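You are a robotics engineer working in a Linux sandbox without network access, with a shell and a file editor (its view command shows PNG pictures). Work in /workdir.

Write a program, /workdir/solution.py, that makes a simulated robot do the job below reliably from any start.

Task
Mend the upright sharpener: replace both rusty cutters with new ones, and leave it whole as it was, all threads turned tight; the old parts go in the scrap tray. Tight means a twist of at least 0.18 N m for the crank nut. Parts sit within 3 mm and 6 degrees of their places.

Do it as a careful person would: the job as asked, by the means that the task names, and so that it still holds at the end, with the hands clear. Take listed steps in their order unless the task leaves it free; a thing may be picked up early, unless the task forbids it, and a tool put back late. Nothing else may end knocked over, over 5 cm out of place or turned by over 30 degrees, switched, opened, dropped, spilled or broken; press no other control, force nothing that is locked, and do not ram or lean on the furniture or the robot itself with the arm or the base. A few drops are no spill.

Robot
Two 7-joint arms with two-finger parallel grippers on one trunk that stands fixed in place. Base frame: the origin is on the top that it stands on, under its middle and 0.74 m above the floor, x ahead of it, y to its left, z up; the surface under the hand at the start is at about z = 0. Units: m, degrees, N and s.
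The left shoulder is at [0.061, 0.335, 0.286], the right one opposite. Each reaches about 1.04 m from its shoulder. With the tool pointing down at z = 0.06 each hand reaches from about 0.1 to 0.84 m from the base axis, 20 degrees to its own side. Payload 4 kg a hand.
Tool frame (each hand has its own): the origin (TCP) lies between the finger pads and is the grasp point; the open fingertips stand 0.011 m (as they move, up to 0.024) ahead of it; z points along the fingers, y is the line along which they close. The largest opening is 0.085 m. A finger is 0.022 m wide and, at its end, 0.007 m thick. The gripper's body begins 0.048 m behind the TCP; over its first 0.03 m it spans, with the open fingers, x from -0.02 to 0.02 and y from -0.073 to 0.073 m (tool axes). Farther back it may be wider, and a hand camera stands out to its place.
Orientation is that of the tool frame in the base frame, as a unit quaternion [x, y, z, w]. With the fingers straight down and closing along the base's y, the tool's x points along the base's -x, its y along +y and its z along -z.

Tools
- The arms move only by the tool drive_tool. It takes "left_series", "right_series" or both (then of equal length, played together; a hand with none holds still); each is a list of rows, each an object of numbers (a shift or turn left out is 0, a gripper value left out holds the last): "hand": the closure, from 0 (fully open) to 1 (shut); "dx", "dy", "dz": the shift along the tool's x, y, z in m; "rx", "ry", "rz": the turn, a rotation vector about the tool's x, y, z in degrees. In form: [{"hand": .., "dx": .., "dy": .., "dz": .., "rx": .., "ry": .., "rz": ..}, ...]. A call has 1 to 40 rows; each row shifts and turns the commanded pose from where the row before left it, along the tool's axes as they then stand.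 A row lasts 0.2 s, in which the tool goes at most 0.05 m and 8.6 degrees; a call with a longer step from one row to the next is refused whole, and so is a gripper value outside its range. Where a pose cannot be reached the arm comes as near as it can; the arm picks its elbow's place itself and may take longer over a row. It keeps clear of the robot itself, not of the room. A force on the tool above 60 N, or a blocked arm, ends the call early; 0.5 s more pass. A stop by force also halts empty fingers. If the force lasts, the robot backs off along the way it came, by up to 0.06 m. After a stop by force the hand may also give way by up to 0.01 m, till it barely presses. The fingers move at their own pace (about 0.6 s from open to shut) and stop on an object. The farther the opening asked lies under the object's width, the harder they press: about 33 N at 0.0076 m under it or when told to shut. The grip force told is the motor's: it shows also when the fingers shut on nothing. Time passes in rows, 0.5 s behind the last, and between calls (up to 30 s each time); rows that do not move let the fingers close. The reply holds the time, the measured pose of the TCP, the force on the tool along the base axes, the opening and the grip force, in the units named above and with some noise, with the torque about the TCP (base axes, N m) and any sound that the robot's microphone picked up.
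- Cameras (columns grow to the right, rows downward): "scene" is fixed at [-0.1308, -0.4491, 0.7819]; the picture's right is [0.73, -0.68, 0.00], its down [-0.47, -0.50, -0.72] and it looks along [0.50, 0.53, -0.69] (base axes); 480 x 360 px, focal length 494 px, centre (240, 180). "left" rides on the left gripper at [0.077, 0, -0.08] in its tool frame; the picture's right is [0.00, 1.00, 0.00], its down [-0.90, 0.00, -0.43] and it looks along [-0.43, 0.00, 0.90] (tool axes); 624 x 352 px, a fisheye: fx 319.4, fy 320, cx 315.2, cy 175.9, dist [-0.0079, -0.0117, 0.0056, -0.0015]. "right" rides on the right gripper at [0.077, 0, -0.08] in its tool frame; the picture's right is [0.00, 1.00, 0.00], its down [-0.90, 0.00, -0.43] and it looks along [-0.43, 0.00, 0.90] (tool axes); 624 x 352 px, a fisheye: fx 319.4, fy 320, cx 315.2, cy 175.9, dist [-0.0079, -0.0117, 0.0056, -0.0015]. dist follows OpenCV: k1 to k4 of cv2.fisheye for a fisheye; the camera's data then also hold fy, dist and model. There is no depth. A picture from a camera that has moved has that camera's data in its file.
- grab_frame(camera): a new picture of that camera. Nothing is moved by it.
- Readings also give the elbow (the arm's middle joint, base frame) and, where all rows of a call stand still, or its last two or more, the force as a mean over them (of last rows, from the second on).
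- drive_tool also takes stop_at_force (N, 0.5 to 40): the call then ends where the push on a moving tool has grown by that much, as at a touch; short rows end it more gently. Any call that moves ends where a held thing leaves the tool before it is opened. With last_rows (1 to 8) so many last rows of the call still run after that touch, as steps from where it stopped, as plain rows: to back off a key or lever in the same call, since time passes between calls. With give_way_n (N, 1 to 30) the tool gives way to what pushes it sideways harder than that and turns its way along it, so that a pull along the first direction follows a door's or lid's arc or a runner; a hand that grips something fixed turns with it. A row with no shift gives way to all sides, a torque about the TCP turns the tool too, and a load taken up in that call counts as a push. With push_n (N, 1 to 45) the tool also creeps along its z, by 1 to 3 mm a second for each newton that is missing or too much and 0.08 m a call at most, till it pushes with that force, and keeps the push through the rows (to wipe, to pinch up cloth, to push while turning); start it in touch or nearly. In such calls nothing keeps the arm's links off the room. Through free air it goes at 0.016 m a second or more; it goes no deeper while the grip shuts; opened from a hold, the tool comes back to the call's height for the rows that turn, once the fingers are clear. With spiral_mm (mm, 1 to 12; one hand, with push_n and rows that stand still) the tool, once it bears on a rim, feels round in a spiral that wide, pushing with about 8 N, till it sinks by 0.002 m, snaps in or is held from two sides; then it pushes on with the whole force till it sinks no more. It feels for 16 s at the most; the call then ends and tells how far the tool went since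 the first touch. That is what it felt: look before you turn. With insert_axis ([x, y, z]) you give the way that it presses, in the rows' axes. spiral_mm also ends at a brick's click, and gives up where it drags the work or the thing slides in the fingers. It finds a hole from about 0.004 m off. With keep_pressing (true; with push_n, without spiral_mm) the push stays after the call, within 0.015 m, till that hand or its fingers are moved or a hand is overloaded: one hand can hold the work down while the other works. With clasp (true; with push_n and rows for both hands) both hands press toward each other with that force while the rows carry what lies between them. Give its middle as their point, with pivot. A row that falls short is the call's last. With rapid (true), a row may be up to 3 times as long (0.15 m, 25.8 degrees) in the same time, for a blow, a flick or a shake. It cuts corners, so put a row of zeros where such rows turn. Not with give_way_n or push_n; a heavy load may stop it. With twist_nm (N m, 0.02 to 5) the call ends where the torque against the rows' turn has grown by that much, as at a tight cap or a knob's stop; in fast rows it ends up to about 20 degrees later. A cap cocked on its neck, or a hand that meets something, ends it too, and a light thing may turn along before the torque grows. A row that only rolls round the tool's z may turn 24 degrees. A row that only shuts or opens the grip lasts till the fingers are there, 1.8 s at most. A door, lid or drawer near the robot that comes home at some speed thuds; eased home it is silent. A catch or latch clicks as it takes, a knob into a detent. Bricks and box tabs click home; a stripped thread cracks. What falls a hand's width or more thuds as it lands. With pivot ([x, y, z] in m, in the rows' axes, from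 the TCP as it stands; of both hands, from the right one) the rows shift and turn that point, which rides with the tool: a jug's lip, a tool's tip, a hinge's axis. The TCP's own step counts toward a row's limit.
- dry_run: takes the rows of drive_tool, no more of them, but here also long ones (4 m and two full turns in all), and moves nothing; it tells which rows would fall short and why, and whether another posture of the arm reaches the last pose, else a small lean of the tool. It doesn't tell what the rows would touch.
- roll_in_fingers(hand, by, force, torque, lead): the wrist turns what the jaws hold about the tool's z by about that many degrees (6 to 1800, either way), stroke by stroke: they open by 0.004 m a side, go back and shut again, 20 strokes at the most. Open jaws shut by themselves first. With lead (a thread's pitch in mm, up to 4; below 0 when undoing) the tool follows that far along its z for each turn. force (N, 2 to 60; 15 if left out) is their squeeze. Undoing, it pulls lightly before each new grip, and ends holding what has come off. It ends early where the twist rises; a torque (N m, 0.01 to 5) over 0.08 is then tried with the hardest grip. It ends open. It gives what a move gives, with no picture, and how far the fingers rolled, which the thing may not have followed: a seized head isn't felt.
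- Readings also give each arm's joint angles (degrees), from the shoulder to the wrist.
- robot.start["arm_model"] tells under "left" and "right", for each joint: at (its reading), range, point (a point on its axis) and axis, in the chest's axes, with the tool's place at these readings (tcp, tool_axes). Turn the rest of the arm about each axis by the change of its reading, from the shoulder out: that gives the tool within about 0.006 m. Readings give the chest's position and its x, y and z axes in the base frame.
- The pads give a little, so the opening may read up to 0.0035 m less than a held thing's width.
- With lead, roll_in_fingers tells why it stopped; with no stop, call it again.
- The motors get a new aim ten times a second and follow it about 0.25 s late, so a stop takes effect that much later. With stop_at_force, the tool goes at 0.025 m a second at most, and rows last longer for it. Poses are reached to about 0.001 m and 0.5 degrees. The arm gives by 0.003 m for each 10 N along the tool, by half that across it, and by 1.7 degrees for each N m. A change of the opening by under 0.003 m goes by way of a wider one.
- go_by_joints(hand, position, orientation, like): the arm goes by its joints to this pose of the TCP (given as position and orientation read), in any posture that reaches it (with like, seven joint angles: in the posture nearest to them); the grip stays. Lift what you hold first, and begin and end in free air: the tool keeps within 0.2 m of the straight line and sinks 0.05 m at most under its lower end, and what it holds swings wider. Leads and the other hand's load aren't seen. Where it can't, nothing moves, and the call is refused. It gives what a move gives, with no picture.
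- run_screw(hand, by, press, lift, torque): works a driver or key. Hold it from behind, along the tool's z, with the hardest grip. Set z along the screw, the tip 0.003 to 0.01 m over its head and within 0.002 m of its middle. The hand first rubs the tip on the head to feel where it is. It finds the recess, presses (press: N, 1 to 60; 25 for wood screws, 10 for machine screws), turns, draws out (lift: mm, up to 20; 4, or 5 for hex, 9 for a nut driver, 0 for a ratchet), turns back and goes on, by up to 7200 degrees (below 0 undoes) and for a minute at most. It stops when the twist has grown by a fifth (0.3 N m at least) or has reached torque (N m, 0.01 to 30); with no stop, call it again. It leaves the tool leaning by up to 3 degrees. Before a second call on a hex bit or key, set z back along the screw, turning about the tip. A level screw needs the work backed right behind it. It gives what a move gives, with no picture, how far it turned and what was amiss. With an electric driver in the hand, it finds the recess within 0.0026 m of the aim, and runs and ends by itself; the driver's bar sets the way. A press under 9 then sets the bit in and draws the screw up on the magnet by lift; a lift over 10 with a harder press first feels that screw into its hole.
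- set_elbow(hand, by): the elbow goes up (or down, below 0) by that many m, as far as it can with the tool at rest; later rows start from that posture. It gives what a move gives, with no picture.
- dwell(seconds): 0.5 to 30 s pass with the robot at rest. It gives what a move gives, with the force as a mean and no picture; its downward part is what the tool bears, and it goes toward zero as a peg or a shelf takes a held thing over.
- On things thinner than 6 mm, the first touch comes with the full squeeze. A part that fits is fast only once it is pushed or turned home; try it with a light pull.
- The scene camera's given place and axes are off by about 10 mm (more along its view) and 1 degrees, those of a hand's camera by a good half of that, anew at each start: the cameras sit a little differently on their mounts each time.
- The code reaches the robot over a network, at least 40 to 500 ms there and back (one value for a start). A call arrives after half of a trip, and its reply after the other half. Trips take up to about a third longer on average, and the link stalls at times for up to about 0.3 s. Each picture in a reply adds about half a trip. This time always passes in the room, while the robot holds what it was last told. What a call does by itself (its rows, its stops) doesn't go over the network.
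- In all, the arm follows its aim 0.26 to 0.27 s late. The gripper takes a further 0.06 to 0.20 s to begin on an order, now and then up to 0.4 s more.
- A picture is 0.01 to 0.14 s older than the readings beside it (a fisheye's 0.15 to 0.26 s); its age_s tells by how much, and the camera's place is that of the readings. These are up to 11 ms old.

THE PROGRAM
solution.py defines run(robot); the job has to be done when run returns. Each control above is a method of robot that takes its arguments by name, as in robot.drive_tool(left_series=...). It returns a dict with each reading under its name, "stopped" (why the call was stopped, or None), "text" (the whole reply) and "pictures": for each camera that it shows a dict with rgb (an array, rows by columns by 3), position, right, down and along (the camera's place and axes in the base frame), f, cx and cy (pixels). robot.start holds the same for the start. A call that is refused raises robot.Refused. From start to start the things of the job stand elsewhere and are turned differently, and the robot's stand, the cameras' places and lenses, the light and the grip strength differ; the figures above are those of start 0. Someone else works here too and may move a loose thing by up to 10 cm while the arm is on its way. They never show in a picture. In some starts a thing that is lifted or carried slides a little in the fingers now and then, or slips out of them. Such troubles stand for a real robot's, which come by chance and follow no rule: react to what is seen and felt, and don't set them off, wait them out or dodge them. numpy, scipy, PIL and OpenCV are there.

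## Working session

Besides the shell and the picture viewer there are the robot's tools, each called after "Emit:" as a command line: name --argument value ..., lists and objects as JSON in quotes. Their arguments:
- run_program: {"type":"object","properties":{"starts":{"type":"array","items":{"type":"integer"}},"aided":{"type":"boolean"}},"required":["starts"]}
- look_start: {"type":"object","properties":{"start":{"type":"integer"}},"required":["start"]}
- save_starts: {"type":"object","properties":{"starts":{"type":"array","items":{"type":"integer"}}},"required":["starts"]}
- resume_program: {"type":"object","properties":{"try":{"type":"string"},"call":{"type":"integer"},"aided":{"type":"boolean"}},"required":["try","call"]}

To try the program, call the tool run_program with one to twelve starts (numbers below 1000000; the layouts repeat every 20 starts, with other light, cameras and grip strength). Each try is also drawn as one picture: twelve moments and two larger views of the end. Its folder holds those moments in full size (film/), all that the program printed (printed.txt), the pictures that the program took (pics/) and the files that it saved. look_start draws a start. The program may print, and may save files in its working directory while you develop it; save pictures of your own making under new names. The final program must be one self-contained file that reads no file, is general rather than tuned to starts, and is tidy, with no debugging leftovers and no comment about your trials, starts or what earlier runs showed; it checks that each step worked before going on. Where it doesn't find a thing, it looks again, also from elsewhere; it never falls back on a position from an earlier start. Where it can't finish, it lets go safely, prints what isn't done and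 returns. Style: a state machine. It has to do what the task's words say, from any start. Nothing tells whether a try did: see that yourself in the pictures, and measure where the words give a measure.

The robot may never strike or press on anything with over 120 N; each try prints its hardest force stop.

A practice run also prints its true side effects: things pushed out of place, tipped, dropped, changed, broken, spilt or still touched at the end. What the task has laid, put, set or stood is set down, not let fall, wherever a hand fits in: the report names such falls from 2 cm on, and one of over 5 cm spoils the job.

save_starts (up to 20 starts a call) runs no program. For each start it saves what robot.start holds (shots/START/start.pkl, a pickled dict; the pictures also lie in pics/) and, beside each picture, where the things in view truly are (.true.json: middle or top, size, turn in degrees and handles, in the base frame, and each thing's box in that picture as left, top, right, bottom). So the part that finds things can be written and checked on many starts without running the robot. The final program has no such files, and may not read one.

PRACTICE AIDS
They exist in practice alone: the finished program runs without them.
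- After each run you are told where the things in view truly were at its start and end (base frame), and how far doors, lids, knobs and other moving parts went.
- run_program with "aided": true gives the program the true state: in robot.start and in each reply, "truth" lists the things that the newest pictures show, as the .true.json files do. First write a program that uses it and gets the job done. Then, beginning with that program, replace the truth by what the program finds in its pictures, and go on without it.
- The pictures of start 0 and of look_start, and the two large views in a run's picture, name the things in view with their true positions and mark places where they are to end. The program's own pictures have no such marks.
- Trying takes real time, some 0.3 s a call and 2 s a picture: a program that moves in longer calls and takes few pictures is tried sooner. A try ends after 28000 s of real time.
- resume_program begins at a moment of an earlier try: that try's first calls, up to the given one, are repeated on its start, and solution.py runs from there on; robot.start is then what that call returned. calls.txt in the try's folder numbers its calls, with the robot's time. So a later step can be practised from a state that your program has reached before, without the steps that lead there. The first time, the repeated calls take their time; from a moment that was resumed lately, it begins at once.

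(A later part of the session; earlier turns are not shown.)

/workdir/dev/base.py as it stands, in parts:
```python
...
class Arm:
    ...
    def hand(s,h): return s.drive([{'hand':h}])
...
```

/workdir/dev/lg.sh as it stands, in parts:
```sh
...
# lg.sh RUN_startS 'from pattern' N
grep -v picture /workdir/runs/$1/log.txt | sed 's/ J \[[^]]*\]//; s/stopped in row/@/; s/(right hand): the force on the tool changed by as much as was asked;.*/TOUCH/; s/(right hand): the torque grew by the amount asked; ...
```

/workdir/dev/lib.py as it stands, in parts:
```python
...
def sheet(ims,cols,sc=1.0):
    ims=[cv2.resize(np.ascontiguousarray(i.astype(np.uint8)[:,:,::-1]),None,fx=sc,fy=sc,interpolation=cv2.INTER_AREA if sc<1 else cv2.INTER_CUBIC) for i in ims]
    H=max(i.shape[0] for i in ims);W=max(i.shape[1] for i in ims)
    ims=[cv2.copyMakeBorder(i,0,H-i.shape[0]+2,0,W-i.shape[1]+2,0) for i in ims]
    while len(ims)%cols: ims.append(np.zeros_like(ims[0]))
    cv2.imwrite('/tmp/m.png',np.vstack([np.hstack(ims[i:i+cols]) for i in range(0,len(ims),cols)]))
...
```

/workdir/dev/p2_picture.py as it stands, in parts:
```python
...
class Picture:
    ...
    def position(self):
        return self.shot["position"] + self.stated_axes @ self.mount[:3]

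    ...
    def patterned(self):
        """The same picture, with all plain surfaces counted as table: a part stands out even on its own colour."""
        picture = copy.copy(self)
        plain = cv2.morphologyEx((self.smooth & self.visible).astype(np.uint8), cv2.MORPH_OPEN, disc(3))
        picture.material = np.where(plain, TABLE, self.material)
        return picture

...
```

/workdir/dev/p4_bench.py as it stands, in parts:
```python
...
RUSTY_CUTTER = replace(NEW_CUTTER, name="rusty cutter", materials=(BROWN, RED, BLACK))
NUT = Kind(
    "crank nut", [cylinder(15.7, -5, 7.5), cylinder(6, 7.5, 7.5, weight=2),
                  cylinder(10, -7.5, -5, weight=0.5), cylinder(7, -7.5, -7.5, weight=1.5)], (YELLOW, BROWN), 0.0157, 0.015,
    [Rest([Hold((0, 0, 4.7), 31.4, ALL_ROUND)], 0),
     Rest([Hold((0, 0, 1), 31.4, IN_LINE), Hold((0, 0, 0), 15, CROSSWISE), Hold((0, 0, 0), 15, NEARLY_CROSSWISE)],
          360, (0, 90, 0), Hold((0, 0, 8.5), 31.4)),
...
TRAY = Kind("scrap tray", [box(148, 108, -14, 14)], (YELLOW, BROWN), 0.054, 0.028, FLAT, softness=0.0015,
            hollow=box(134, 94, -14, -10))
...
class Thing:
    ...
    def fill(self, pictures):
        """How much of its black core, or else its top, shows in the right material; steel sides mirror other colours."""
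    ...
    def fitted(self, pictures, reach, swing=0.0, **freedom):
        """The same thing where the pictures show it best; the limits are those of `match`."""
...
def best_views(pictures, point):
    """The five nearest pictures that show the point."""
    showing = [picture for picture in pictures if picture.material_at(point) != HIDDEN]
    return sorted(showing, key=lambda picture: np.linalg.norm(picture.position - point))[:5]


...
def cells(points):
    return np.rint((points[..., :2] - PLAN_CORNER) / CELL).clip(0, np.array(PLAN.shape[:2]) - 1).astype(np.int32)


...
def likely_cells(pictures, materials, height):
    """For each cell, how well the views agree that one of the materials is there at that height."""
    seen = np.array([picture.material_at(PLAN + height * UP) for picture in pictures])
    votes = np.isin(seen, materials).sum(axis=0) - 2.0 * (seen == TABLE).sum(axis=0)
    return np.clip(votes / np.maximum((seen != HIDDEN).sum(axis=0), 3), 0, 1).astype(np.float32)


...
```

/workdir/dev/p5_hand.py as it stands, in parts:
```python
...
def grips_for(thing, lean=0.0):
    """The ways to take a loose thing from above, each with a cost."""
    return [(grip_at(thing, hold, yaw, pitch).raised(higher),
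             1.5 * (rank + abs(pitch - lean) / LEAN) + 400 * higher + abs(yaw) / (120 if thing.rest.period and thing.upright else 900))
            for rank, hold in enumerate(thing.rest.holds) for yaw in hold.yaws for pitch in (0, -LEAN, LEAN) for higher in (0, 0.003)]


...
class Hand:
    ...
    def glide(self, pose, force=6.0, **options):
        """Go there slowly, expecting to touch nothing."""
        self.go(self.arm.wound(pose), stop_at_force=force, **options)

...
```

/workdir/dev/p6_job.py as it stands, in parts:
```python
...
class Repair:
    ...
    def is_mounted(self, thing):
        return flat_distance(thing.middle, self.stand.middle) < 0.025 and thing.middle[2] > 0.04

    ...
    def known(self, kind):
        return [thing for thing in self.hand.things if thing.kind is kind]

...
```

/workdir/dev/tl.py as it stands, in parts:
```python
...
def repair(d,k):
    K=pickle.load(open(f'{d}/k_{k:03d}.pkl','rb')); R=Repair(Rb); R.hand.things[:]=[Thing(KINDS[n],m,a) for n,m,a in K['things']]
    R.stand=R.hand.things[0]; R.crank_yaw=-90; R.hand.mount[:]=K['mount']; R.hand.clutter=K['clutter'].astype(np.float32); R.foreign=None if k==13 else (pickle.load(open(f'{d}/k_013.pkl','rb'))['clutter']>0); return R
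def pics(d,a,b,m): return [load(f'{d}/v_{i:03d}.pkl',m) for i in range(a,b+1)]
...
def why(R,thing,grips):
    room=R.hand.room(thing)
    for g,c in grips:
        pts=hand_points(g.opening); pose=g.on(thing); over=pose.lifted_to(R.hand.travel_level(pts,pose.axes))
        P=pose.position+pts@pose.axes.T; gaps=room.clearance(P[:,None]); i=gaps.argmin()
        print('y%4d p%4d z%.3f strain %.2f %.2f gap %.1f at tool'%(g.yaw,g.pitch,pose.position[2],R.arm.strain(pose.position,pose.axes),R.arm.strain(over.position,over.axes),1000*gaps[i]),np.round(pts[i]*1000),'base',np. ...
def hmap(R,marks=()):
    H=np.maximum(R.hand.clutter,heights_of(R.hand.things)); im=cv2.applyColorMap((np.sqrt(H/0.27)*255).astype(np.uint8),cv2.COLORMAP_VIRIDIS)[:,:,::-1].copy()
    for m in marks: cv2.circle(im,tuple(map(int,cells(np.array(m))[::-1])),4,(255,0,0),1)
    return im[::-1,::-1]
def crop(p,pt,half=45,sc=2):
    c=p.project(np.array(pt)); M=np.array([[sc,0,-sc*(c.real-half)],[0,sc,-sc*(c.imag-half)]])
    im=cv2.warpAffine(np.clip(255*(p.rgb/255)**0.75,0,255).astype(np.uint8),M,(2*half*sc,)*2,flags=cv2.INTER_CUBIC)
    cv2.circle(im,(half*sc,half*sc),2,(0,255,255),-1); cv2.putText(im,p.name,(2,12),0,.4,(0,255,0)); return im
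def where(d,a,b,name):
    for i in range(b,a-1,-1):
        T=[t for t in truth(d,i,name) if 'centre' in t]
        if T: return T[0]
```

```bash
cd /workdir/dev; sed -n '269,297p;425,426p;487,530p' /workdir/runs/029_start8/log.txt | grep -v picture | sed 's/stopped in row/@/; s/(right hand): the force on the tool changed by as much as was asked;.*/TOUCH/; s/stop_at_force/saf/' | cut -c1-210 | head -60
```

```text
> set_down crank [ 0.36   -0.54    0.0415] y-90 L
  #188 [534]  4r  [0.3227, -0.4636, 0.205] y-223.1 p0.4 F [0.5, -0.1, -1.4] Tz 0.02 w 0.0142 J [-31, 6, -4, 121, 0, 52, -16]  
  #189 [539]  19r  [0.3603, -0.5401, 0.2034] y0.3 p-0.3 F [0.1, 0.4, -0.8] Tz -0.01 w 0.0142 J [-19, 15, 20, 111, -6, 55, -137]  
> touch
  #190 [545]  4r {'saf': 5.0} [0.3596, -0.5411, 0.0632] y0.3 p-0.3 F [0.4, -0.6, -0.7] Tz -0.01 w 0.0142 J [-26, 31, 14, 121, -15, 30, -129]  
  #191 [547]  12r {'saf': 3.0} [0.3615, -0.5414, 0.0562] y-0.1 p0.1 F [-1.0, -0.2, 0.6] Tz 0.0 w 0.0142 J [-25, 32, 14, 121, -15, 29, -130] @ 5 TOUCH
< touch 0.0002
> release crank [ 0.36   -0.54    0.0114] y-90 L
  #192 [548]  1r  [0.3616, -0.5415, 0.0561] y-0.1 p0.1 F [-0.1, -0.3, -0.5] Tz 0.03 w 0.0317 J [-25, 32, 14, 121, -15, 29, -130]  
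  #193 [551]  1r {'saf': 6.0} [0.3602, -0.5436, 0.0931] y-0.1 p-0.0 F [-0.2, 0.3, -0.7] Tz -0.03 w 0.0317 J [-23, 27, 17, 119, -13, 35, -132]  
  #194 [552]  1r  [0.3603, -0.5435, 0.0931] y-0.1 p0.1 F [0.6, 0.0, 0.0] Tz 0.02 w 0.0317 J [-23, 27, 17, 119, -13, 35, -132]  
  fit crank 0.39 [ 0.3657 -0.5379  0.0114] y-85.9 shift [5.7 2.1] err [21.7 10.1] -176.0 90
> roll_over crank [ 0.3657 -0.5379  0.0114] y-86 L
> close_in crank [ 0.3657 -0.5379  0.0114] y-86 L
  #196 [555]  2r  [0.3583, -0.5424, 0.1728] y-0.1 p0.0 F [-0.1, -0.1, 0.0] Tz 0.02 w 0.0317 J [-20, 18, 21, 113, -9, 50, -135]  
  #197 [558]  13r  [0.3086, -0.5542, 0.1749] y-265.8 p-0.1 F [0.4, 0.4, 0.7] Tz 0.04 w 0.0317 J [-41, 14, 2, 118, -1, 48, -42]  
  #198 [559]  1r  [0.3087, -0.5542, 0.1748] y-265.9 p-0.1 F [-0.8, 0.6, 0.7] Tz -0.02 w 0.0317 J [-41, 14, 2, 118, -1, 48, -43]  
  fit crank 0.44 [ 0.37   -0.5379  0.0114] y-85.9 shift [4.3 0. ] err [26.  10.1] -176.0 90
  #200 [565]  3r {'saf': 6.0} [0.3119, -0.5525, 0.0693] y-265.9 p-0.2 F [-0.1, -1.0, -1.1] Tz -0.02 w 0.0317 J [-40, 27, 2, 126, -2, 27, -42]  
  #201 [566]  1r  [0.312, -0.5527, 0.0693] y-265.9 p-0.1 F [0.0, -0.4, -1.0] Tz 0.03 w 0.0317 J [-40, 27, 2, 126, -2, 27, -42]  
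  fit crank 0.42 [ 0.3706 -0.5366  0.0114] y-86.2 shift [0.6 1.3] err [26.6 11.4] -176.0 90
  #203 [569]  3r  [0.312, -0.5537, 0.1706] y-265.9 p-0.1 F [-0.3, 0.4, -0.3] Tz 0.0 w 0.0317 J [-39, 14, 4, 118, -2, 47, -42]  
  #204 [575]  26r  [0.3163, -0.5671, 0.1721] y-86.0 p55.3 F [0.3, 0.0, 0.1] Tz -0.03 w 0.0317 J [-88, 66, -59, 79, 10, 97, 124]  
> grasp crank [ 0.3706 -0.5366  0.0114] y-86 L
  #205 [581]  4r {'saf': 4.0} [0.3127, -0.5679, 0.0605] y-86.2 p54.9 F [0.1, -0.5, 1.9] Tz -0.01 w 0.0317 J [-87, 75, -54, 80, 17, 88, 128] @ 4 TOUCH
! TROUBLE in grasp the hand did not get through (@ 4 TOUCH
> grasp crank [ 0.3699 -0.5384  0.0114] y-86 L
  #294 [805]  4r {'saf': 4.0} [0.3157, -0.568, 0.0596] y-85.8 p54.5 F [0.3, 2.1, 3.9] Tz 0.04 w 0.0313 J [-68, 62, -13, 81, -12, 87, 157] @ 4 TOUCH
     crank [ 0.3696 -0.538   0.0108] y-86 r2 0.22
> strays
> views_of
  #337 [915]  10r  [0.3669, -0.5379, 0.1757] y-103.2 p-0.0 F [0.6, -0.2, -0.7] Tz -0.01 w 0.0462 J [-49, 19, -18, 111, 8, 51, 103]  
  #338 [916]  1r  [0.3673, -0.5375, 0.1757] y-103.2 p-0.1 F [0.0, 0.8, 0.2] Tz -0.01 w 0.0462 J [-48, 19, -18, 111, 8, 51, 103]  
  #340 [920]  12r  [0.3694, -0.5383, 0.1756] y-183.4 p22.3 F [-0.1, -0.3, 0.5] Tz 0.02 w 0.0462 J [-56, 10, -11, 129, -29, 27, 67]  
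  #341 [921]  1r  [0.3696, -0.5382, 0.1757] y-183.3 p22.3 F [0.4, 0.1, -0.1] Tz 0.03 w 0.0462 J [-56, 10, -11, 129, -29, 27, 67]  
  #343 [925]  12r  [0.3706, -0.5392, 0.1757] y-263.4 p0.0 F [-0.5, -0.8, 0.6] Tz -0.01 w 0.0462 J [-12, 19, 29, 112, -12, 52, -37]  
  #344 [926]  1r  [0.3707, -0.539, 0.1758] y-263.4 p0.0 F [0.1, -0.9, -0.1] Tz 0.01 w 0.0462 J [-12, 19, 29, 112, -12, 52, -37]  
  #346 [930]  11r  [0.3699, -0.5374, 0.1754] y16.7 p-0.1 F [-0.2, 0.5, -0.1] Tz -0.01 w 0.0462 J [1, 22, 46, 113, -20, 53, -108]  
  #347 [931]  1r  [0.3699, -0.5374, 0.1755] y16.8 p-0.1 F [0.7, 0.0, 0.5] Tz -0.02 w 0.0462 J [1, 22, 46, 113, -20, 53, -108]  
> views_of
  #349 [934]  2r  [0.3696, -0.5376, 0.2336] y16.8 p-0.2 F [-0.2, 0.4, 0.5] Tz 0.0 w 0.0462 J [5, 16, 49, 107, -14, 62, -113]  
  #350 [943]  40r  [0.3907, -0.2986, 0.2334] y-64.0 p-22.2 F [0.5, -0.2, 1.0] Tz 0.0 w 0.0462 J [18, 8, -9, 118, 28, 58, 74]  
  #351 [944]  2r  [0.39, -0.2968, 0.173] y-64.0 p-22.3 F [0.0, 0.5, 0.7] Tz 0.01 w 0.0462 J [20, 14, -8, 124, 34, 48, 64]  
  #352 [945]  1r  [0.39, -0.2968, 0.1735] y-64.0 p-22.2 F [-0.1, -0.7, 0.4] Tz -0.01 w 0.0462 J [20, 14, -8, 124, 34, 48, 64]  
  #354 [947]  2r  [0.3918, -0.2995, 0.2337] y-63.9 p-22.1 F [0.9, 0.5, 0.6] Tz 0.04 w 0.0462 J [17, 8, -9, 118, 28, 58, 74]  
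  #355 [951]  14r  [0.3926, -0.2974, 0.1746] y-144.0 p21.9 F [0.2, 0.4, 0.4] Tz -0.03 w 0.0462 J [-5, 6, 4, 135, -35, 28, 74]  
  #356 [952]  1r  [0.3924, -0.2974, 0.1746] y-143.8 p21.9 F [-0.3, -0.7, 0.3] Tz -0.02 w 0.0462 J [-5, 6, 3, 135, -35, 28, 74]  
  #358 [956]  11r  [0.3913, -0.2993, 0.1756] y-223.7 p22.2 F [0.4, 0.4, -0.4] Tz 0.03 w 0.0462 J [63, 10, 45, 132, 23, 33, -81]  
  #359 [958]  1r  [0.3913, -0.2993, 0.1756] y-223.6 p22.2 F [-0.5, 0.0, -0.2] Tz 0.0 w 0.0462 J [63, 10, 45, 132, 23, 32, -81]  
  #361 [960]  2r  [0.3926, -0.3003, 0.2365] y-223.9 p22.1 F [0.2, 0.3, 0.0] Tz -0.01 w 0.0462 J [66, 2, 44, 124, 26, 48, -82]  
  #362 [963]  14r  [0.3914, -0.2995, 0.1757] y56.0 p-22.0 F [0.1, -0.1, 0.2] Tz -0.01 w 0.0462 J [33, 13, 56, 131, -47, 47, -68]  
  #363 [964]  1r  [0.3915, -0.2994, 0.176] y56.2 p-22.0 F [0.7, 0.7, 0.3] Tz 0.05 w 0.0462 J [33, 13, 56, 131, -46, 47, -68]  
  #365 [966]  2r  [0.3917, -0.3005, 0.2345] y56.0 p-22.0 F [0.3, -0.4, -0.6] Tz 0.02 w 0.0462 J [41, 2, 58, 125, -30, 51, -88]  
  #366 [974]  35r  [0.4274, -0.3411, 0.2949] y-50.1 p14.9 F [0.1, 0.5, 0.5] Tz 0.02 w 0.0462 J [11, 18, 28, 91, -16, 86, 150]  
  #367 [975]  1r  [0.4275, -0.341, 0.2949] y-50.1 p14.9 F [-0.2, -0.5, -0.1] Tz 0.01 w 0.0462 J [11, 18, 28, 91, -16, 86, 150]  
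> views_of
  #369 [979]  14r  [0.1606, -0.2757, 0.2279] y-30.2 p-6.0 F [-0.5, 0.1, 0.2] Tz 0.0 w 0.0462 J [30, -26, -7, 140, 3, 64, 113]  right hand out of reach, approached as far as the arm can: row 8 (row 8: the arm wo
! TROUBLE in views_of the hand did not get through (out of reach)
! TROUBLE in recover the hand did not get through (out of reach)
> recover
```

```bash
cd /tmp; cat > /tmp/t35.py <<'E'
exec(open('/workdir/dev/tl.py').read())
ims=[]
d='/workdir/runs/029_start4'; k=26; R=repair(d,k); P=pics(d,k-12,k,R.hand.mount); pt=np.array((0.258,-0.216,0.012)); K=NUT; print(where(d,14,26,'crank nut'))
V=best_views(P,pt); ims+=[cv2.resize(crop(p,pt,60),(240,240)) for p in V[:3]]
L=likely_cells([p.patterned() for p in P],K.materials,0.004+0.0075*1.7); c=cells(pt); im=np.dstack([L*255,R.foreign*120,L*255]); im[c[0],c[1]]=(0,255,255)
ims.append(cv2.resize(np.pad(im,((40,40),(40,40),(0,0)))[c[0]:c[0]+80,c[1]:c[1]+80][::-1,::-1],(240,240),interpolation=0))
for r in K.rests: t=Thing(K,pt,r.axes).fitted(V,0.005,10); print(t.score,t.middle,t.fill(V))
print(R.known(TRAY)[0].middle)
d='/workdir/runs/029_start7'; R=repair(d,91); t=[t for t in R.known(RUSTY_CUTTER) if not R.is_mounted(t)][0]; print(t.middle,t.yaw)
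why(R,t,[g for g in grips_for(t) if g[0].position[2]<0.0175 or True][:24:2]); h=hmap(R,[t.middle]); c=cells(t.middle); h=h[::-1,::-1][c[0]-60:c[0]+60,c[1]-60:c[1]+60][::-1,::-1]; ims.append(cv2.resize(h,(240,240),interpolation=0))
P=pics(d,79,91,R.hand.mount); ims+=[cv2.resize(crop(p,t.middle,150),(240,240)) for p in best_views(P,t.middle)[:3]]
sheet(ims,4)
E
rm -f m.png; python3 t35.py | cut -c1-150
```

```text
{'name': 'crank nut', 'centre': [0.258, -0.216, 0.012], 'size': [0.032, 0.032, 0.015], 'yaw': 174.0, 'tilt': 0, 'foot_top_z': [0.004, 0.019]}
0.6456803069102062 [ 0.2576 -0.2161  0.012 ] 1.0
0.119981961505995 [ 0.2553 -0.2183  0.012 ] 1.0
0.38302310898022857 [ 0.2573 -0.2167  0.012 ] 1.0
[ 0.2708 -0.2658  0.014 ]
[ 0.3882 -0.0371  0.0083] 95.16666666666667
y   0 p   0 z0.026 strain 0.53 0.53 gap 0.0 at tool [-11. -25.  22.] base [ 0.412 -0.024  0.004]
y   0 p -22 z0.028 strain 0.00 0.00 gap 0.0 at tool [-11. -25.  22.] base [ 0.412 -0.022  0.012]
y   0 p  22 z0.028 strain 0.98 0.86 gap 0.0 at tool [-11. -25.  22.] base [ 0.413 -0.027  0.004]
y 180 p   0 z0.026 strain 0.00 0.00 gap 0.0 at tool [-11.  25.  22.] base [ 0.414 -0.046  0.004]
y 180 p -22 z0.028 strain 0.00 0.00 gap 0.0 at tool [-11.  25.  22.] base [ 0.414 -0.048  0.012]
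y 180 p  22 z0.028 strain 0.47 0.00 gap 0.0 at tool [-11.  25.  22.] base [ 0.414 -0.042  0.004]
y   0 p   0 z0.026 strain 0.51 0.51 gap 0.0 at tool [-11. -25.  22.] base [ 0.413 -0.034  0.004]
y   0 p -22 z0.028 strain 0.00 0.00 gap 0.0 at tool [-11. -25.  22.] base [ 0.413 -0.032  0.012]
y   0 p  22 z0.028 strain 0.97 0.85 gap 0.0 at tool [-11. -25.  22.] base [ 0.414 -0.037  0.004]
y 180 p   0 z0.026 strain 0.00 0.00 gap 0.0 at tool [-11.  25.  22.] base [ 0.415 -0.056  0.004]
y 180 p -22 z0.028 strain 0.00 0.00 gap 0.0 at tool [-11.  25.  22.] base [ 0.415 -0.058  0.012]
y 180 p  22 z0.028 strain 0.50 0.00 gap 0.0 at tool [-11.  25.  22.] base [ 0.415 -0.052  0.004]
```

View /tmp/m.png

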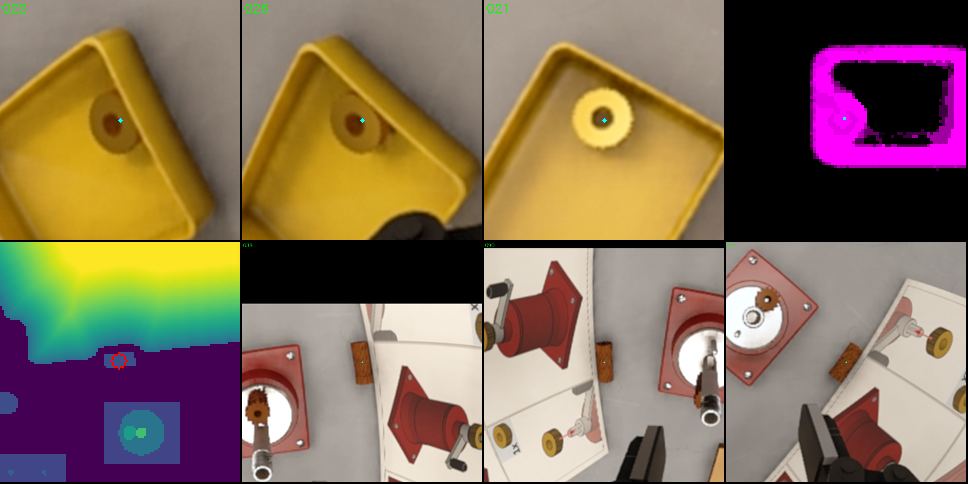

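```bash
cd /workdir/dev; ls; wc -l p*.py; cat p0_head.py p1_arm.py
```

```text
base.py
build.sh
c1.py
c2.py
c3.py
cases.pkl
drops.py
e1.py
e2.py
e3.py
e4.py
e5.py
e6.py
e7.py
e8.py
ed.py
ev.sh
hooks.py
hooks0.py
kin.py
layouts.py
lg.sh
lib.py
mont.py
mounts.pkl
old
old_p1.py
old_p3.py
old_p4.py
oor.py
p0_head.py
p1_arm.py
p2_picture.py
p3_shapes.py
p4_bench.py
p5_hand.py
p6_job.py
tests
tl.py
tr.py
x1.py
x2.py
x3.py
x4.py
   16 p0_head.py
  207 p1_arm.py
  145 p2_picture.py
  100 p3_shapes.py
  415 p4_bench.py
  301 p5_hand.py
  501 p6_job.py
 1685 total
"""Mend the upright sharpener: take it apart, swap its two cutters, and put it together again.

The right hand does the work and its camera all the looking; the left arm only keeps out of the way.
Lengths are in metres and angles in degrees, in the base frame, unless a name says otherwise.
"""
import copy
import itertools
import math
from dataclasses import dataclass, replace
from enum import Enum
from functools import cached_property, partial

import cv2
import numpy as np
from scipy.optimize import least_squares
from scipy.spatial.transform import Rotation
# ---------------------------------------------------------------- geometry

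UP = np.array([0.0, 0.0, 1.0])
TOOL_DOWN = np.diag([-1.0, 1.0, -1.0])


def turn(axis, degrees):
    return Rotation.from_euler(axis, degrees, degrees=True).as_matrix()


def tool_axes(yaw, pitch=0.0):
    """Fingers down, the camera behind the heading `yaw`; `pitch` leans the wrist toward that heading."""
    return turn("z", yaw) @ TOOL_DOWN @ turn("y", pitch)


def yaw_and_pitch(axes):
    return bearing(axes[:, 1]) - 90, math.degrees(math.asin(axes[2, 0]))


def heading(yaw):
    return np.array([math.cos(math.radians(yaw)), math.sin(math.radians(yaw)), 0.0])


def bearing(v):
    return math.degrees(math.atan2(v[1], v[0]))


def wrap(angle, period=360.0):
    return (angle + period / 2) % period - period / 2


def unit(v):
    return v / (np.linalg.norm(v, axis=-1, keepdims=True) + 1e-12)


def at_height(p, z):
    return np.array([p[0], p[1], z], float)


def flat_distance(a, b):
    return float(np.hypot(a[0] - b[0], a[1] - b[1]))


@dataclass
class Pose:
    position: np.ndarray
    yaw: float
    pitch: float = 0.0

    @property
    def axes(self):
        return tool_axes(self.yaw, self.pitch)

    def raised(self, by):
        return replace(self, position=self.position + by * UP)

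    def lifted_to(self, z):
        return replace(self, position=at_height(self.position, z))

    def toward(self, goal, step, swing):
        """Even steps from here to the goal, none longer than `step` metres and `swing` degrees."""
        first, last = (np.r_[pose.position, pose.yaw, pose.pitch] for pose in (self, goal))
        count = max(np.linalg.norm((last - first)[:3]) / step, np.hypot(*(last - first)[3:]) / swing)
        return [Pose(row[:3], *row[3:]) for row in np.linspace(first, last, max(1, math.ceil(count - 1e-6)) + 1)[1:]]


class Trouble(Exception):
    """A step did not work out. `redo` is the state to go on with, if it is not the one that failed."""

    def __init__(self, text, redo=None):
        super().__init__(text)
        self.redo = redo


# ---------------------------------------------------------------- the arm

MAX_OPENING = 0.0855
UPPER_ARM, FOREARM, WRIST_TO_TCP, LINK_RADIUS = 0.421, 0.314, 0.310, 0.055
EASY_REACH = 0.40
GIVE = np.array([0.00015, 0.00015, 0.0003])     # metres for each newton


def closure(opening):
    return float(np.clip(1 - opening / MAX_OPENING, 0, 1))


class Arm:
    """One arm. Rows start from the commanded pose, so it keeps an estimate of that: `aim`."""

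    def __init__(self, robot, side):
        self.robot, self.side, self.reply = robot, side, robot.start
        self.shoulder = np.array(robot.start["chest position"]) + robot.start["arm_model"][side]["point"][1]
        self.adopt_reading()

    def reading(self, name):
        return self.reply[f"{self.side}_{name}"]

    @property
    def position(self):
        return np.array(self.reading("position"), float)

    @property
    def axes(self):
        return Rotation.from_quat(self.reading("orientation")).as_matrix()

    @property
    def force(self):
        return np.array(self.reading("contact_force"), float)

    @property
    def opening(self):
        return self.reading("grip_width")

    def adopt_reading(self):
        pose = Pose(self.position - GIVE * self.force, *yaw_and_pitch(self.axes))
        self.aim, self.aim_axes, self.doubt = self.wound(pose), self.axes, 0.002 ** 2

    def wrist_bearing(self, pose):
        return bearing(pose.position - WRIST_TO_TCP * pose.axes[:, 2] - self.shoulder)

    def wound(self, pose):
        """The same pose, its yaw changed by whole turns to the one that the last joint can hold."""
        middle = self.wrist_bearing(pose) - 180
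        return replace(pose, yaw=middle + wrap(pose.yaw - middle))

    def at_ease(self, pose):
        """A nearby upright pose from which the tool can turn to any yaw."""
        return Pose(at_height(self.shoulder + EASY_REACH * heading(self.wrist_bearing(pose)), pose.position[2]), pose.yaw)

    def posture(self, positions, axes):
        """Elbow and wrist, from the shoulder. The elbow stands high, but sinks to the side of a steep lean."""
        wrist = positions - WRIST_TO_TCP * axes[:, 2] - self.shoulder
        span = np.linalg.norm(wrist, axis=-1, keepdims=True)
        along = (UPPER_ARM ** 2 - FOREARM ** 2 + span ** 2) / (2 * span)
        outward = unit(UP - wrist[..., 2:] * wrist / span ** 2)
        if yaw_and_pitch(axes)[1] > 45:
            outward = np.cross(outward, unit(wrist))
            outward *= -np.sign(outward @ axes[:, 2:])
        return along * unit(wrist) + np.sqrt(np.maximum(UPPER_ARM ** 2 - along ** 2, 0)) * outward, wrist

    def strain(self, positions, axes):
        """How awkward these poses are: 0 at ease, 1 close to a joint's limit."""
        elbow, wrist = self.posture(positions, axes)
        span = np.linalg.norm(wrist, axis=-1)
        x, y, z = np.moveaxis(unit(wrist - elbow) @ axes, -1, 0)
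        measures = ((span, 0.62, 0.71), (span, 0.33, 0.265), ((elbow[..., :2] * unit(wrist[..., :2])).sum(axis=-1), 0.08, 0.01),
                    (np.degrees(np.arccos(z)), 90, 110), (np.degrees(np.abs(np.arctan2(y, x))), 100, 150))
        return np.max([np.maximum((value - easy) / (limit - easy), 0) for value, easy, limit in measures], axis=0)

    def links(self, positions, axes):
        """Points along the upper arm and the forearm, for each position."""
        elbow, wrist = self.posture(positions, axes)
        return self.shoulder + np.hstack([np.linspace(elbow / 2, elbow, 5, axis=1), np.linspace(elbow, wrist, 7, axis=1)])

    def drive(self, rows, **options):
        """Returns why the rows were cut short, or None."""
        self.reply = self.robot.drive_tool(**{f"{self.side}_series": rows}, **options)
        return self.reply["stopped"]

    def rows_through(self, waypoints, step, swing):
        rows, last, axes = [], self.aim, self.aim_axes
        for goal in waypoints:
            for pose in last.toward(goal, step, swing):
                shift = axes.T @ (pose.position - last.position)
                twist = Rotation.from_matrix(axes.T @ pose.axes).as_rotvec(degrees=True)
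                pieces = max(1, math.ceil(np.linalg.norm(twist) / 8.55))
                rows += [dict(zip(("dx", "dy", "dz", "rx", "ry", "rz"), map(float, np.r_[shift, twist] / pieces)))] * pieces
                last, axes = pose, pose.axes
        return rows

    def move(self, *waypoints, opening=None, step=0.04, swing=8.0, **options):
        """Go through the poses. Returns why it was stopped, or None on arrival."""
        rows = self.rows_through(waypoints, step, swing)
        if opening is not None:
            rows[0] = dict(rows[0], hand=closure(opening))
        stopped = None
        while rows and not stopped:
            stopped, rows = self.drive(rows[:40], **options), rows[40:]
        return self.arrive(waypoints[-1], stopped, 0.0006 if step <= 0.005 or "stop_at_force" in options else 0.003)

    def arrive(self, goal, stopped, scatter):
        """Weigh the reading, which scatters that much, against the pose that was asked for."""
        miss = self.position - GIVE * self.force - goal.position
        skew = Rotation.from_matrix(goal.axes.T @ self.axes).as_rotvec()
        if stopped or np.linalg.norm(miss) > 0.008 or np.linalg.norm(skew) > 0.06:
            self.adopt_reading()
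            return stopped or "out of reach"
        gain = self.doubt / (self.doubt + scatter ** 2)
        self.aim = replace(goal, position=goal.position + gain * miss)
        self.aim_axes = goal.axes @ Rotation.from_rotvec(gain * skew).as_matrix()
        self.doubt = (1 - gain) * self.doubt + 0.0002 ** 2
        return None

    def roll(self, degrees, rise=0.0, swing=8.0, **options):
        """Turn the upright tool anticlockwise, seen from above, while it rises. Faster rows would fling the elbow."""
        count = max(1, math.ceil(abs(degrees) / swing))
        stopped = self.drive([{"rz": -degrees / count, "dz": -rise / count}] * count, **options)
        return self.arrive(replace(self.aim.raised(rise), yaw=self.aim.yaw + degrees), stopped, 0.003)

    def go_by_joints(self, pose, like):
        self.reply = self.robot.go_by_joints(hand=self.side, position=list(map(float, pose.position)), like=like,
                                             orientation=list(map(float, Rotation.from_matrix(pose.axes).as_quat())))
        self.adopt_reading()

    def set_opening(self, opening):
        self.drive([{"hand": closure(opening)}])
        return self.opening
```

```bash
cd /workdir/dev; cat p2_picture.py p3_shapes.py
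```

```text
# ---------------------------------------------------------------- pictures

HIDDEN, TABLE, GREY, BLACK, RED, BROWN, YELLOW, OTHER = range(8)


def disc(radius):
    return cv2.getStructuringElement(cv2.MORPH_ELLIPSE, (2 * radius + 1, 2 * radius + 1))


def blur(image, sigma):
    return cv2.GaussianBlur(image, (0, 0), sigma)


def gradient(image, sigma):
    """The image gradient as complex numbers."""
    smooth = blur(image, sigma)
    return (cv2.Sobel(smooth, cv2.CV_32F, 1, 0) + 1j * cv2.Sobel(smooth, cv2.CV_32F, 0, 1)) / 8


def blobs(mask):
    """Each connected region of the mask, as a mask, the largest first."""
    _, index, stats, _ = cv2.connectedComponentsWithStats(mask.astype(np.uint8), connectivity=4)
    for i in np.argsort(-stats[1:, cv2.CC_STAT_AREA]) + 1:
        yield index == i


class Picture:
    """A fisheye picture of the hand camera, with each pixel's material and its edges.

    `mount` is shared by all pictures and corrects the camera's stated pose: a shift, then a
    rotation vector, both in the camera's axes.
    """

    def __init__(self, shot, opening, mount):
        self.shot, self.mount = shot, mount
        self.stated_axes = Rotation.from_matrix(np.array([shot["right"], shot["down"], shot["along"]]).T).as_matrix()
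        self.rgb = np.asarray(shot["rgb"], np.float32)
        self.shade = np.log(self.rgb + 12)
        self.visible = self.clear_of_fingers(opening)
        self.smooth = self.smooth_surfaces()
        self.material = self.sort_materials()
        self.edge_maps = {}

    @property
    def position(self):
        return self.shot["position"] + self.stated_axes @ self.mount[:3]

    @property
    def axes(self):
        return self.stated_axes @ Rotation.from_rotvec(self.mount[3:]).as_matrix()

    def project(self, points):
        """Pixels of base-frame points, as column + 1j * row."""
        x, y, z = np.moveaxis((points - self.position) @ self.axes, -1, 0)
        radius = np.hypot(x, y) + 1e-9
        angle = np.arctan2(radius, z)
        scale = angle * np.polyval([*self.shot["dist"][::-1], 1.0], np.minimum(angle, 1.3) ** 2) / radius
        return self.shot["cx"] + self.shot["f"] * x * scale + 1j * (self.shot["cy"] + self.shot["fy"] * y * scale)

    def sample(self, image, pixels):
        """The nearest values of an image; zero outside it."""
        column, row = np.rint(pixels.real).astype(int), np.rint(pixels.imag).astype(int)
        height, width = image.shape
        inside = (column >= 0) & (column < width) & (row >= 0) & (row < height)
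        return image[np.clip(row, 0, height - 1), np.clip(column, 0, width - 1)] * inside

    def interpolate(self, image, pixels):
        return cv2.remap(image, pixels.real.astype(np.float32), pixels.imag.astype(np.float32), cv2.INTER_LINEAR)

    def edges_at(self, pixels, sigma):
        """Edge strength up to about 1, whatever the contrast; its phase is twice the edge's normal."""
        sigma = max(0.8, round(sigma * 2) / 2)
        if sigma not in self.edge_maps:
            slope = gradient(self.shade, sigma) * sigma
            around = blur((np.abs(slope) ** 2).mean(axis=2), 2.5 * sigma)
            field = (slope ** 2).mean(axis=2) / (2.5 * around + 0.02 ** 2)
            self.edge_maps[sigma] = np.dstack([field.real, field.imag]).astype(np.float32)
        return self.interpolate(self.edge_maps[sigma], pixels) @ np.array([1, 1j], np.complex64)

    @cached_property
    def steel(self):
        """Near 1 on grey surfaces with a fine pattern, such as a new cutter's teeth."""
        grey = self.shade.mean(axis=2)
        pattern = np.minimum(np.abs(blur(grey, 0.6) - blur(grey, 1.3)) / 0.03, 1)
        coloured = cv2.dilate(((self.material > BLACK) | ~self.visible).astype(np.uint8), disc(2))
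        return blur(pattern * (1 - coloured), 1.2)

    @cached_property
    def redness(self):
        red, green, _ = cv2.split(blur(self.rgb, 0.7))
        return (red - green) / (red + green + 30)

    def material_at(self, points):
        return self.sample(self.material, self.project(points))

    def masked(self, solids):
        """The same picture, with all that these convex solids cover counted as hidden."""
        covered = np.zeros(self.visible.shape, np.uint8)
        for pixels in map(self.project, solids):
            cv2.fillConvexPoly(covered, cv2.convexHull(np.int32(np.c_[pixels.real, pixels.imag])), 1)
        picture = copy.copy(self)
        picture.visible = self.visible & (covered == 0)
        picture.material = self.material * picture.visible
        return picture

    def patterned(self):
        """The same picture, with all plain surfaces counted as table: a part stands out even on its own colour."""
        picture = copy.copy(self)
        plain = cv2.morphologyEx((self.smooth & self.visible).astype(np.uint8), cv2.MORPH_OPEN, disc(3))
        picture.material = np.where(plain, TABLE, self.material)
        return picture

    def clear_of_fingers(self, opening):
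        row, column = np.indices(self.rgb.shape[:2])
        side = np.abs(column - self.shot["cx"])
        pad = opening * 1250
        fingers = (row > 203 + pad * 0.12) & (side > pad - 20 - 0.1 * (row - 203)) & (side < pad + 45 + 0.4 * (row - 203))
        links = (row > 262 + 0.4 * np.maximum(side - pad - 105, 0)) & (side > pad - 20)
        return ~(fingers | links | (row > 330) | (np.hypot(side, row - self.shot["cy"]) > 330))

    def smooth_surfaces(self):
        grey = self.shade.mean(axis=2)
        slope = gradient(grey, 0.9)
        rough = blur(np.abs(slope - gradient(grey, 2.0)), 1.0)
        return self.visible & (rough < 0.008) & (np.abs(slope) < 0.03)

    def sort_materials(self):
        colour = blur(self.rgb, 0.8) + 4
        dull = (colour.min(axis=2) > 0.6 * colour.max(axis=2)) & (colour.max(axis=2) > 50)
        widest = next(blobs(cv2.erode((self.smooth & dull).astype(np.uint8), disc(3))), self.visible)
        colour /= np.median(colour[widest], axis=0)
        hue, saturation, value = cv2.split(cv2.cvtColor(colour, cv2.COLOR_RGB2HSV))
        material = np.full(hue.shape, OTHER, np.uint8)
        material[saturation < 0.24] = GREY
        material[(saturation >= 0.24) & ((hue < 13) | (hue > 340))] = RED
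        material[(saturation >= 0.24) & (hue >= 13) & (hue < 36)] = BROWN
        material[(saturation >= 0.24) & (hue >= 36) & (hue < 70)] = YELLOW
        material[(saturation < 0.4) & (value < 0.5)] = BLACK
        plain = self.smooth & (saturation < 0.14) & (value > 0.4) & (value < 1.5)
        for region in blobs(cv2.morphologyEx(plain.astype(np.uint8), cv2.MORPH_OPEN, disc(2))):
            if region.sum() < 500:
                break
            if np.median(value[region]) < 1.15:
                material[region] = TABLE
        return material * self.visible
# ---------------------------------------------------------------- shapes, and finding them by their edges

CIRCLE = np.exp(2j * np.pi * np.arange(24) / 24)


def lift(xy, z):
    return np.stack(np.broadcast_arrays(xy.real, xy.imag, z), axis=-1)


class Prism:
    """A convex upright prism, in millimetres. With no height it is just a line on a surface."""

    def __init__(self, corners, low, high, weight=1.0):
        self.corners, self.low, self.high = np.array(corners) / 1000, low / 1000, high / 1000
        self.weight = weight
        self.outward = -1j * np.exp(1j * np.angle(np.roll(self.corners, -1) - self.corners))
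        self.normals = np.vstack([lift(self.outward, 0), UP, -UP])
        self.limits = np.r_[(self.corners * self.outward.conj()).real, self.high, -self.low]
        self.vertices = np.vstack([lift(self.corners, self.low), lift(self.corners, self.high)])

    def edges(self, eye):
        """Both ends of the rims' segments and of the silhouette's sides."""
        here, after = self.corners, np.roll(self.corners, -1)
        facing = ((complex(*eye[:2]) - here) * self.outward.conj()).real > 0
        grazed = here[facing != np.roll(facing, 1)]
        return (np.vstack([lift(here, self.low), lift(here, self.high), lift(grazed, self.low)]),
                np.vstack([lift(after, self.low), lift(after, self.high), lift(grazed, self.high)]))

    def hides(self, points, eye):
        room = self.limits - 0.0003 - points @ self.normals.T
        rate = (eye - points) @ self.normals.T + 1e-12
        enter = np.where(rate < 0, room / rate, 0).max(axis=1)
        leave = np.where(rate > 0, room / rate, 1).min(axis=1)
        return enter < leave


def cylinder(radius, low, high, at=0, weight=1.0):
    return Prism(at + radius * CIRCLE, low, high, weight)


def box(length, width, low, high, at=0):
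    corners = np.array([complex(x * length, y * width) for x, y in ((1, 1), (-1, 1), (-1, -1), (1, -1))])
    return Prism(at + corners / 2, low, high)


def outline(shape, eye, count=160):
    """Points spread over the edges that the eye sees, with their tangents."""
    edges = [prism.edges(eye) for prism in shape]
    starts, ends = (np.vstack(part) for part in zip(*edges))
    weights = np.concatenate([np.full(len(e[0]), prism.weight) for e, prism in zip(edges, shape)])
    run = np.r_[0, np.cumsum(np.linalg.norm(ends - starts, axis=1) * weights)]
    along = (np.arange(count) + 0.5) / count * run[-1]
    i = np.searchsorted(run, along) - 1
    points = starts[i] + ((along - run[i]) / (run[i + 1] - run[i]))[:, None] * (ends - starts)[i]
    seen = ~np.any([prism.hides(points, eye) for prism in shape], axis=0)
    return points[seen], unit(ends - starts)[i][seen]


def edge_agreement(shape, pictures, origin, axes, shifts, softness, turns=np.eye(3)[None]):
    """How well the pictures' edges bear out the shape after each shift, and turn about the origin: 0 to about 1."""
    total, weight = np.zeros(len(shifts)), 1e-9
    for picture in pictures:
        points, tangents = outline(shape, axes.T @ (picture.position - origin))
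        points = origin + points @ axes.T
        pixels = picture.project(points)
        direction = picture.project(points + 0.001 * tangents @ axes.T) - pixels
        slide = np.array([picture.project(points + 0.001 * axis) - pixels for axis in np.eye(3)]) * 1000
        keep = picture.sample(picture.visible, pixels)
        if keep.sum() < 0.3 * len(keep) or not keep.any():
            continue
        scale = picture.shot["f"] / np.linalg.norm(points.mean(axis=0) - picture.position)
        swung = ((turns - np.eye(3)) @ (points - origin).T * slide).sum(axis=1)
        found = picture.edges_at((pixels + swung)[:, keep] + shifts @ slide[:, keep], softness * scale)
        length = np.abs(direction[keep]) + 1e-9
        total -= (found @ (direction[keep].conj() ** 2 / length)).real
        weight += length.sum()
    return total / weight


def shifts_within(reach, step, rise):
    ticks = np.arange(-round(reach / step), round(reach / step) + 1) * step
    grid = (ticks[:, None] + 1j * ticks).ravel()
    return lift(grid[np.abs(grid) <= reach + step, None], five_steps(rise)).reshape(-1, 3)


def five_steps(limit):
    return np.unique(np.linspace(-limit, limit, 5))


def match(agreement, origin, axes, reach, softness, swing=0.0, rise=0.0, tilt=0.0):
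    """Slide, turn, raise and tilt a pose by so much till `agreement` is highest. Returns (that value, origin, axes)."""
    coarse = max(softness, reach / 25, rise / 4)
    for span, step, share in ((reach, coarse, 1), (2 * coarse, coarse / 2, 1 / 4), (coarse / 2, 0.00015, 1 / 12)):
        shifts = shifts_within(span, step, share * rise)
        for axis, limit in [("z", swing)] + [("x", tilt), ("y", tilt)] * bool(tilt):
            tried = [turn(axis, angle) @ axes for angle in five_steps(share * limit)]
            scores = np.array([agreement(origin, pose, shifts, max(softness, step)) for pose in tried])
            i, k = np.unravel_index(scores.argmax(), scores.shape)
            origin, axes = origin + shifts[k], tried[i]
    return scores[i, k], origin, axes
```

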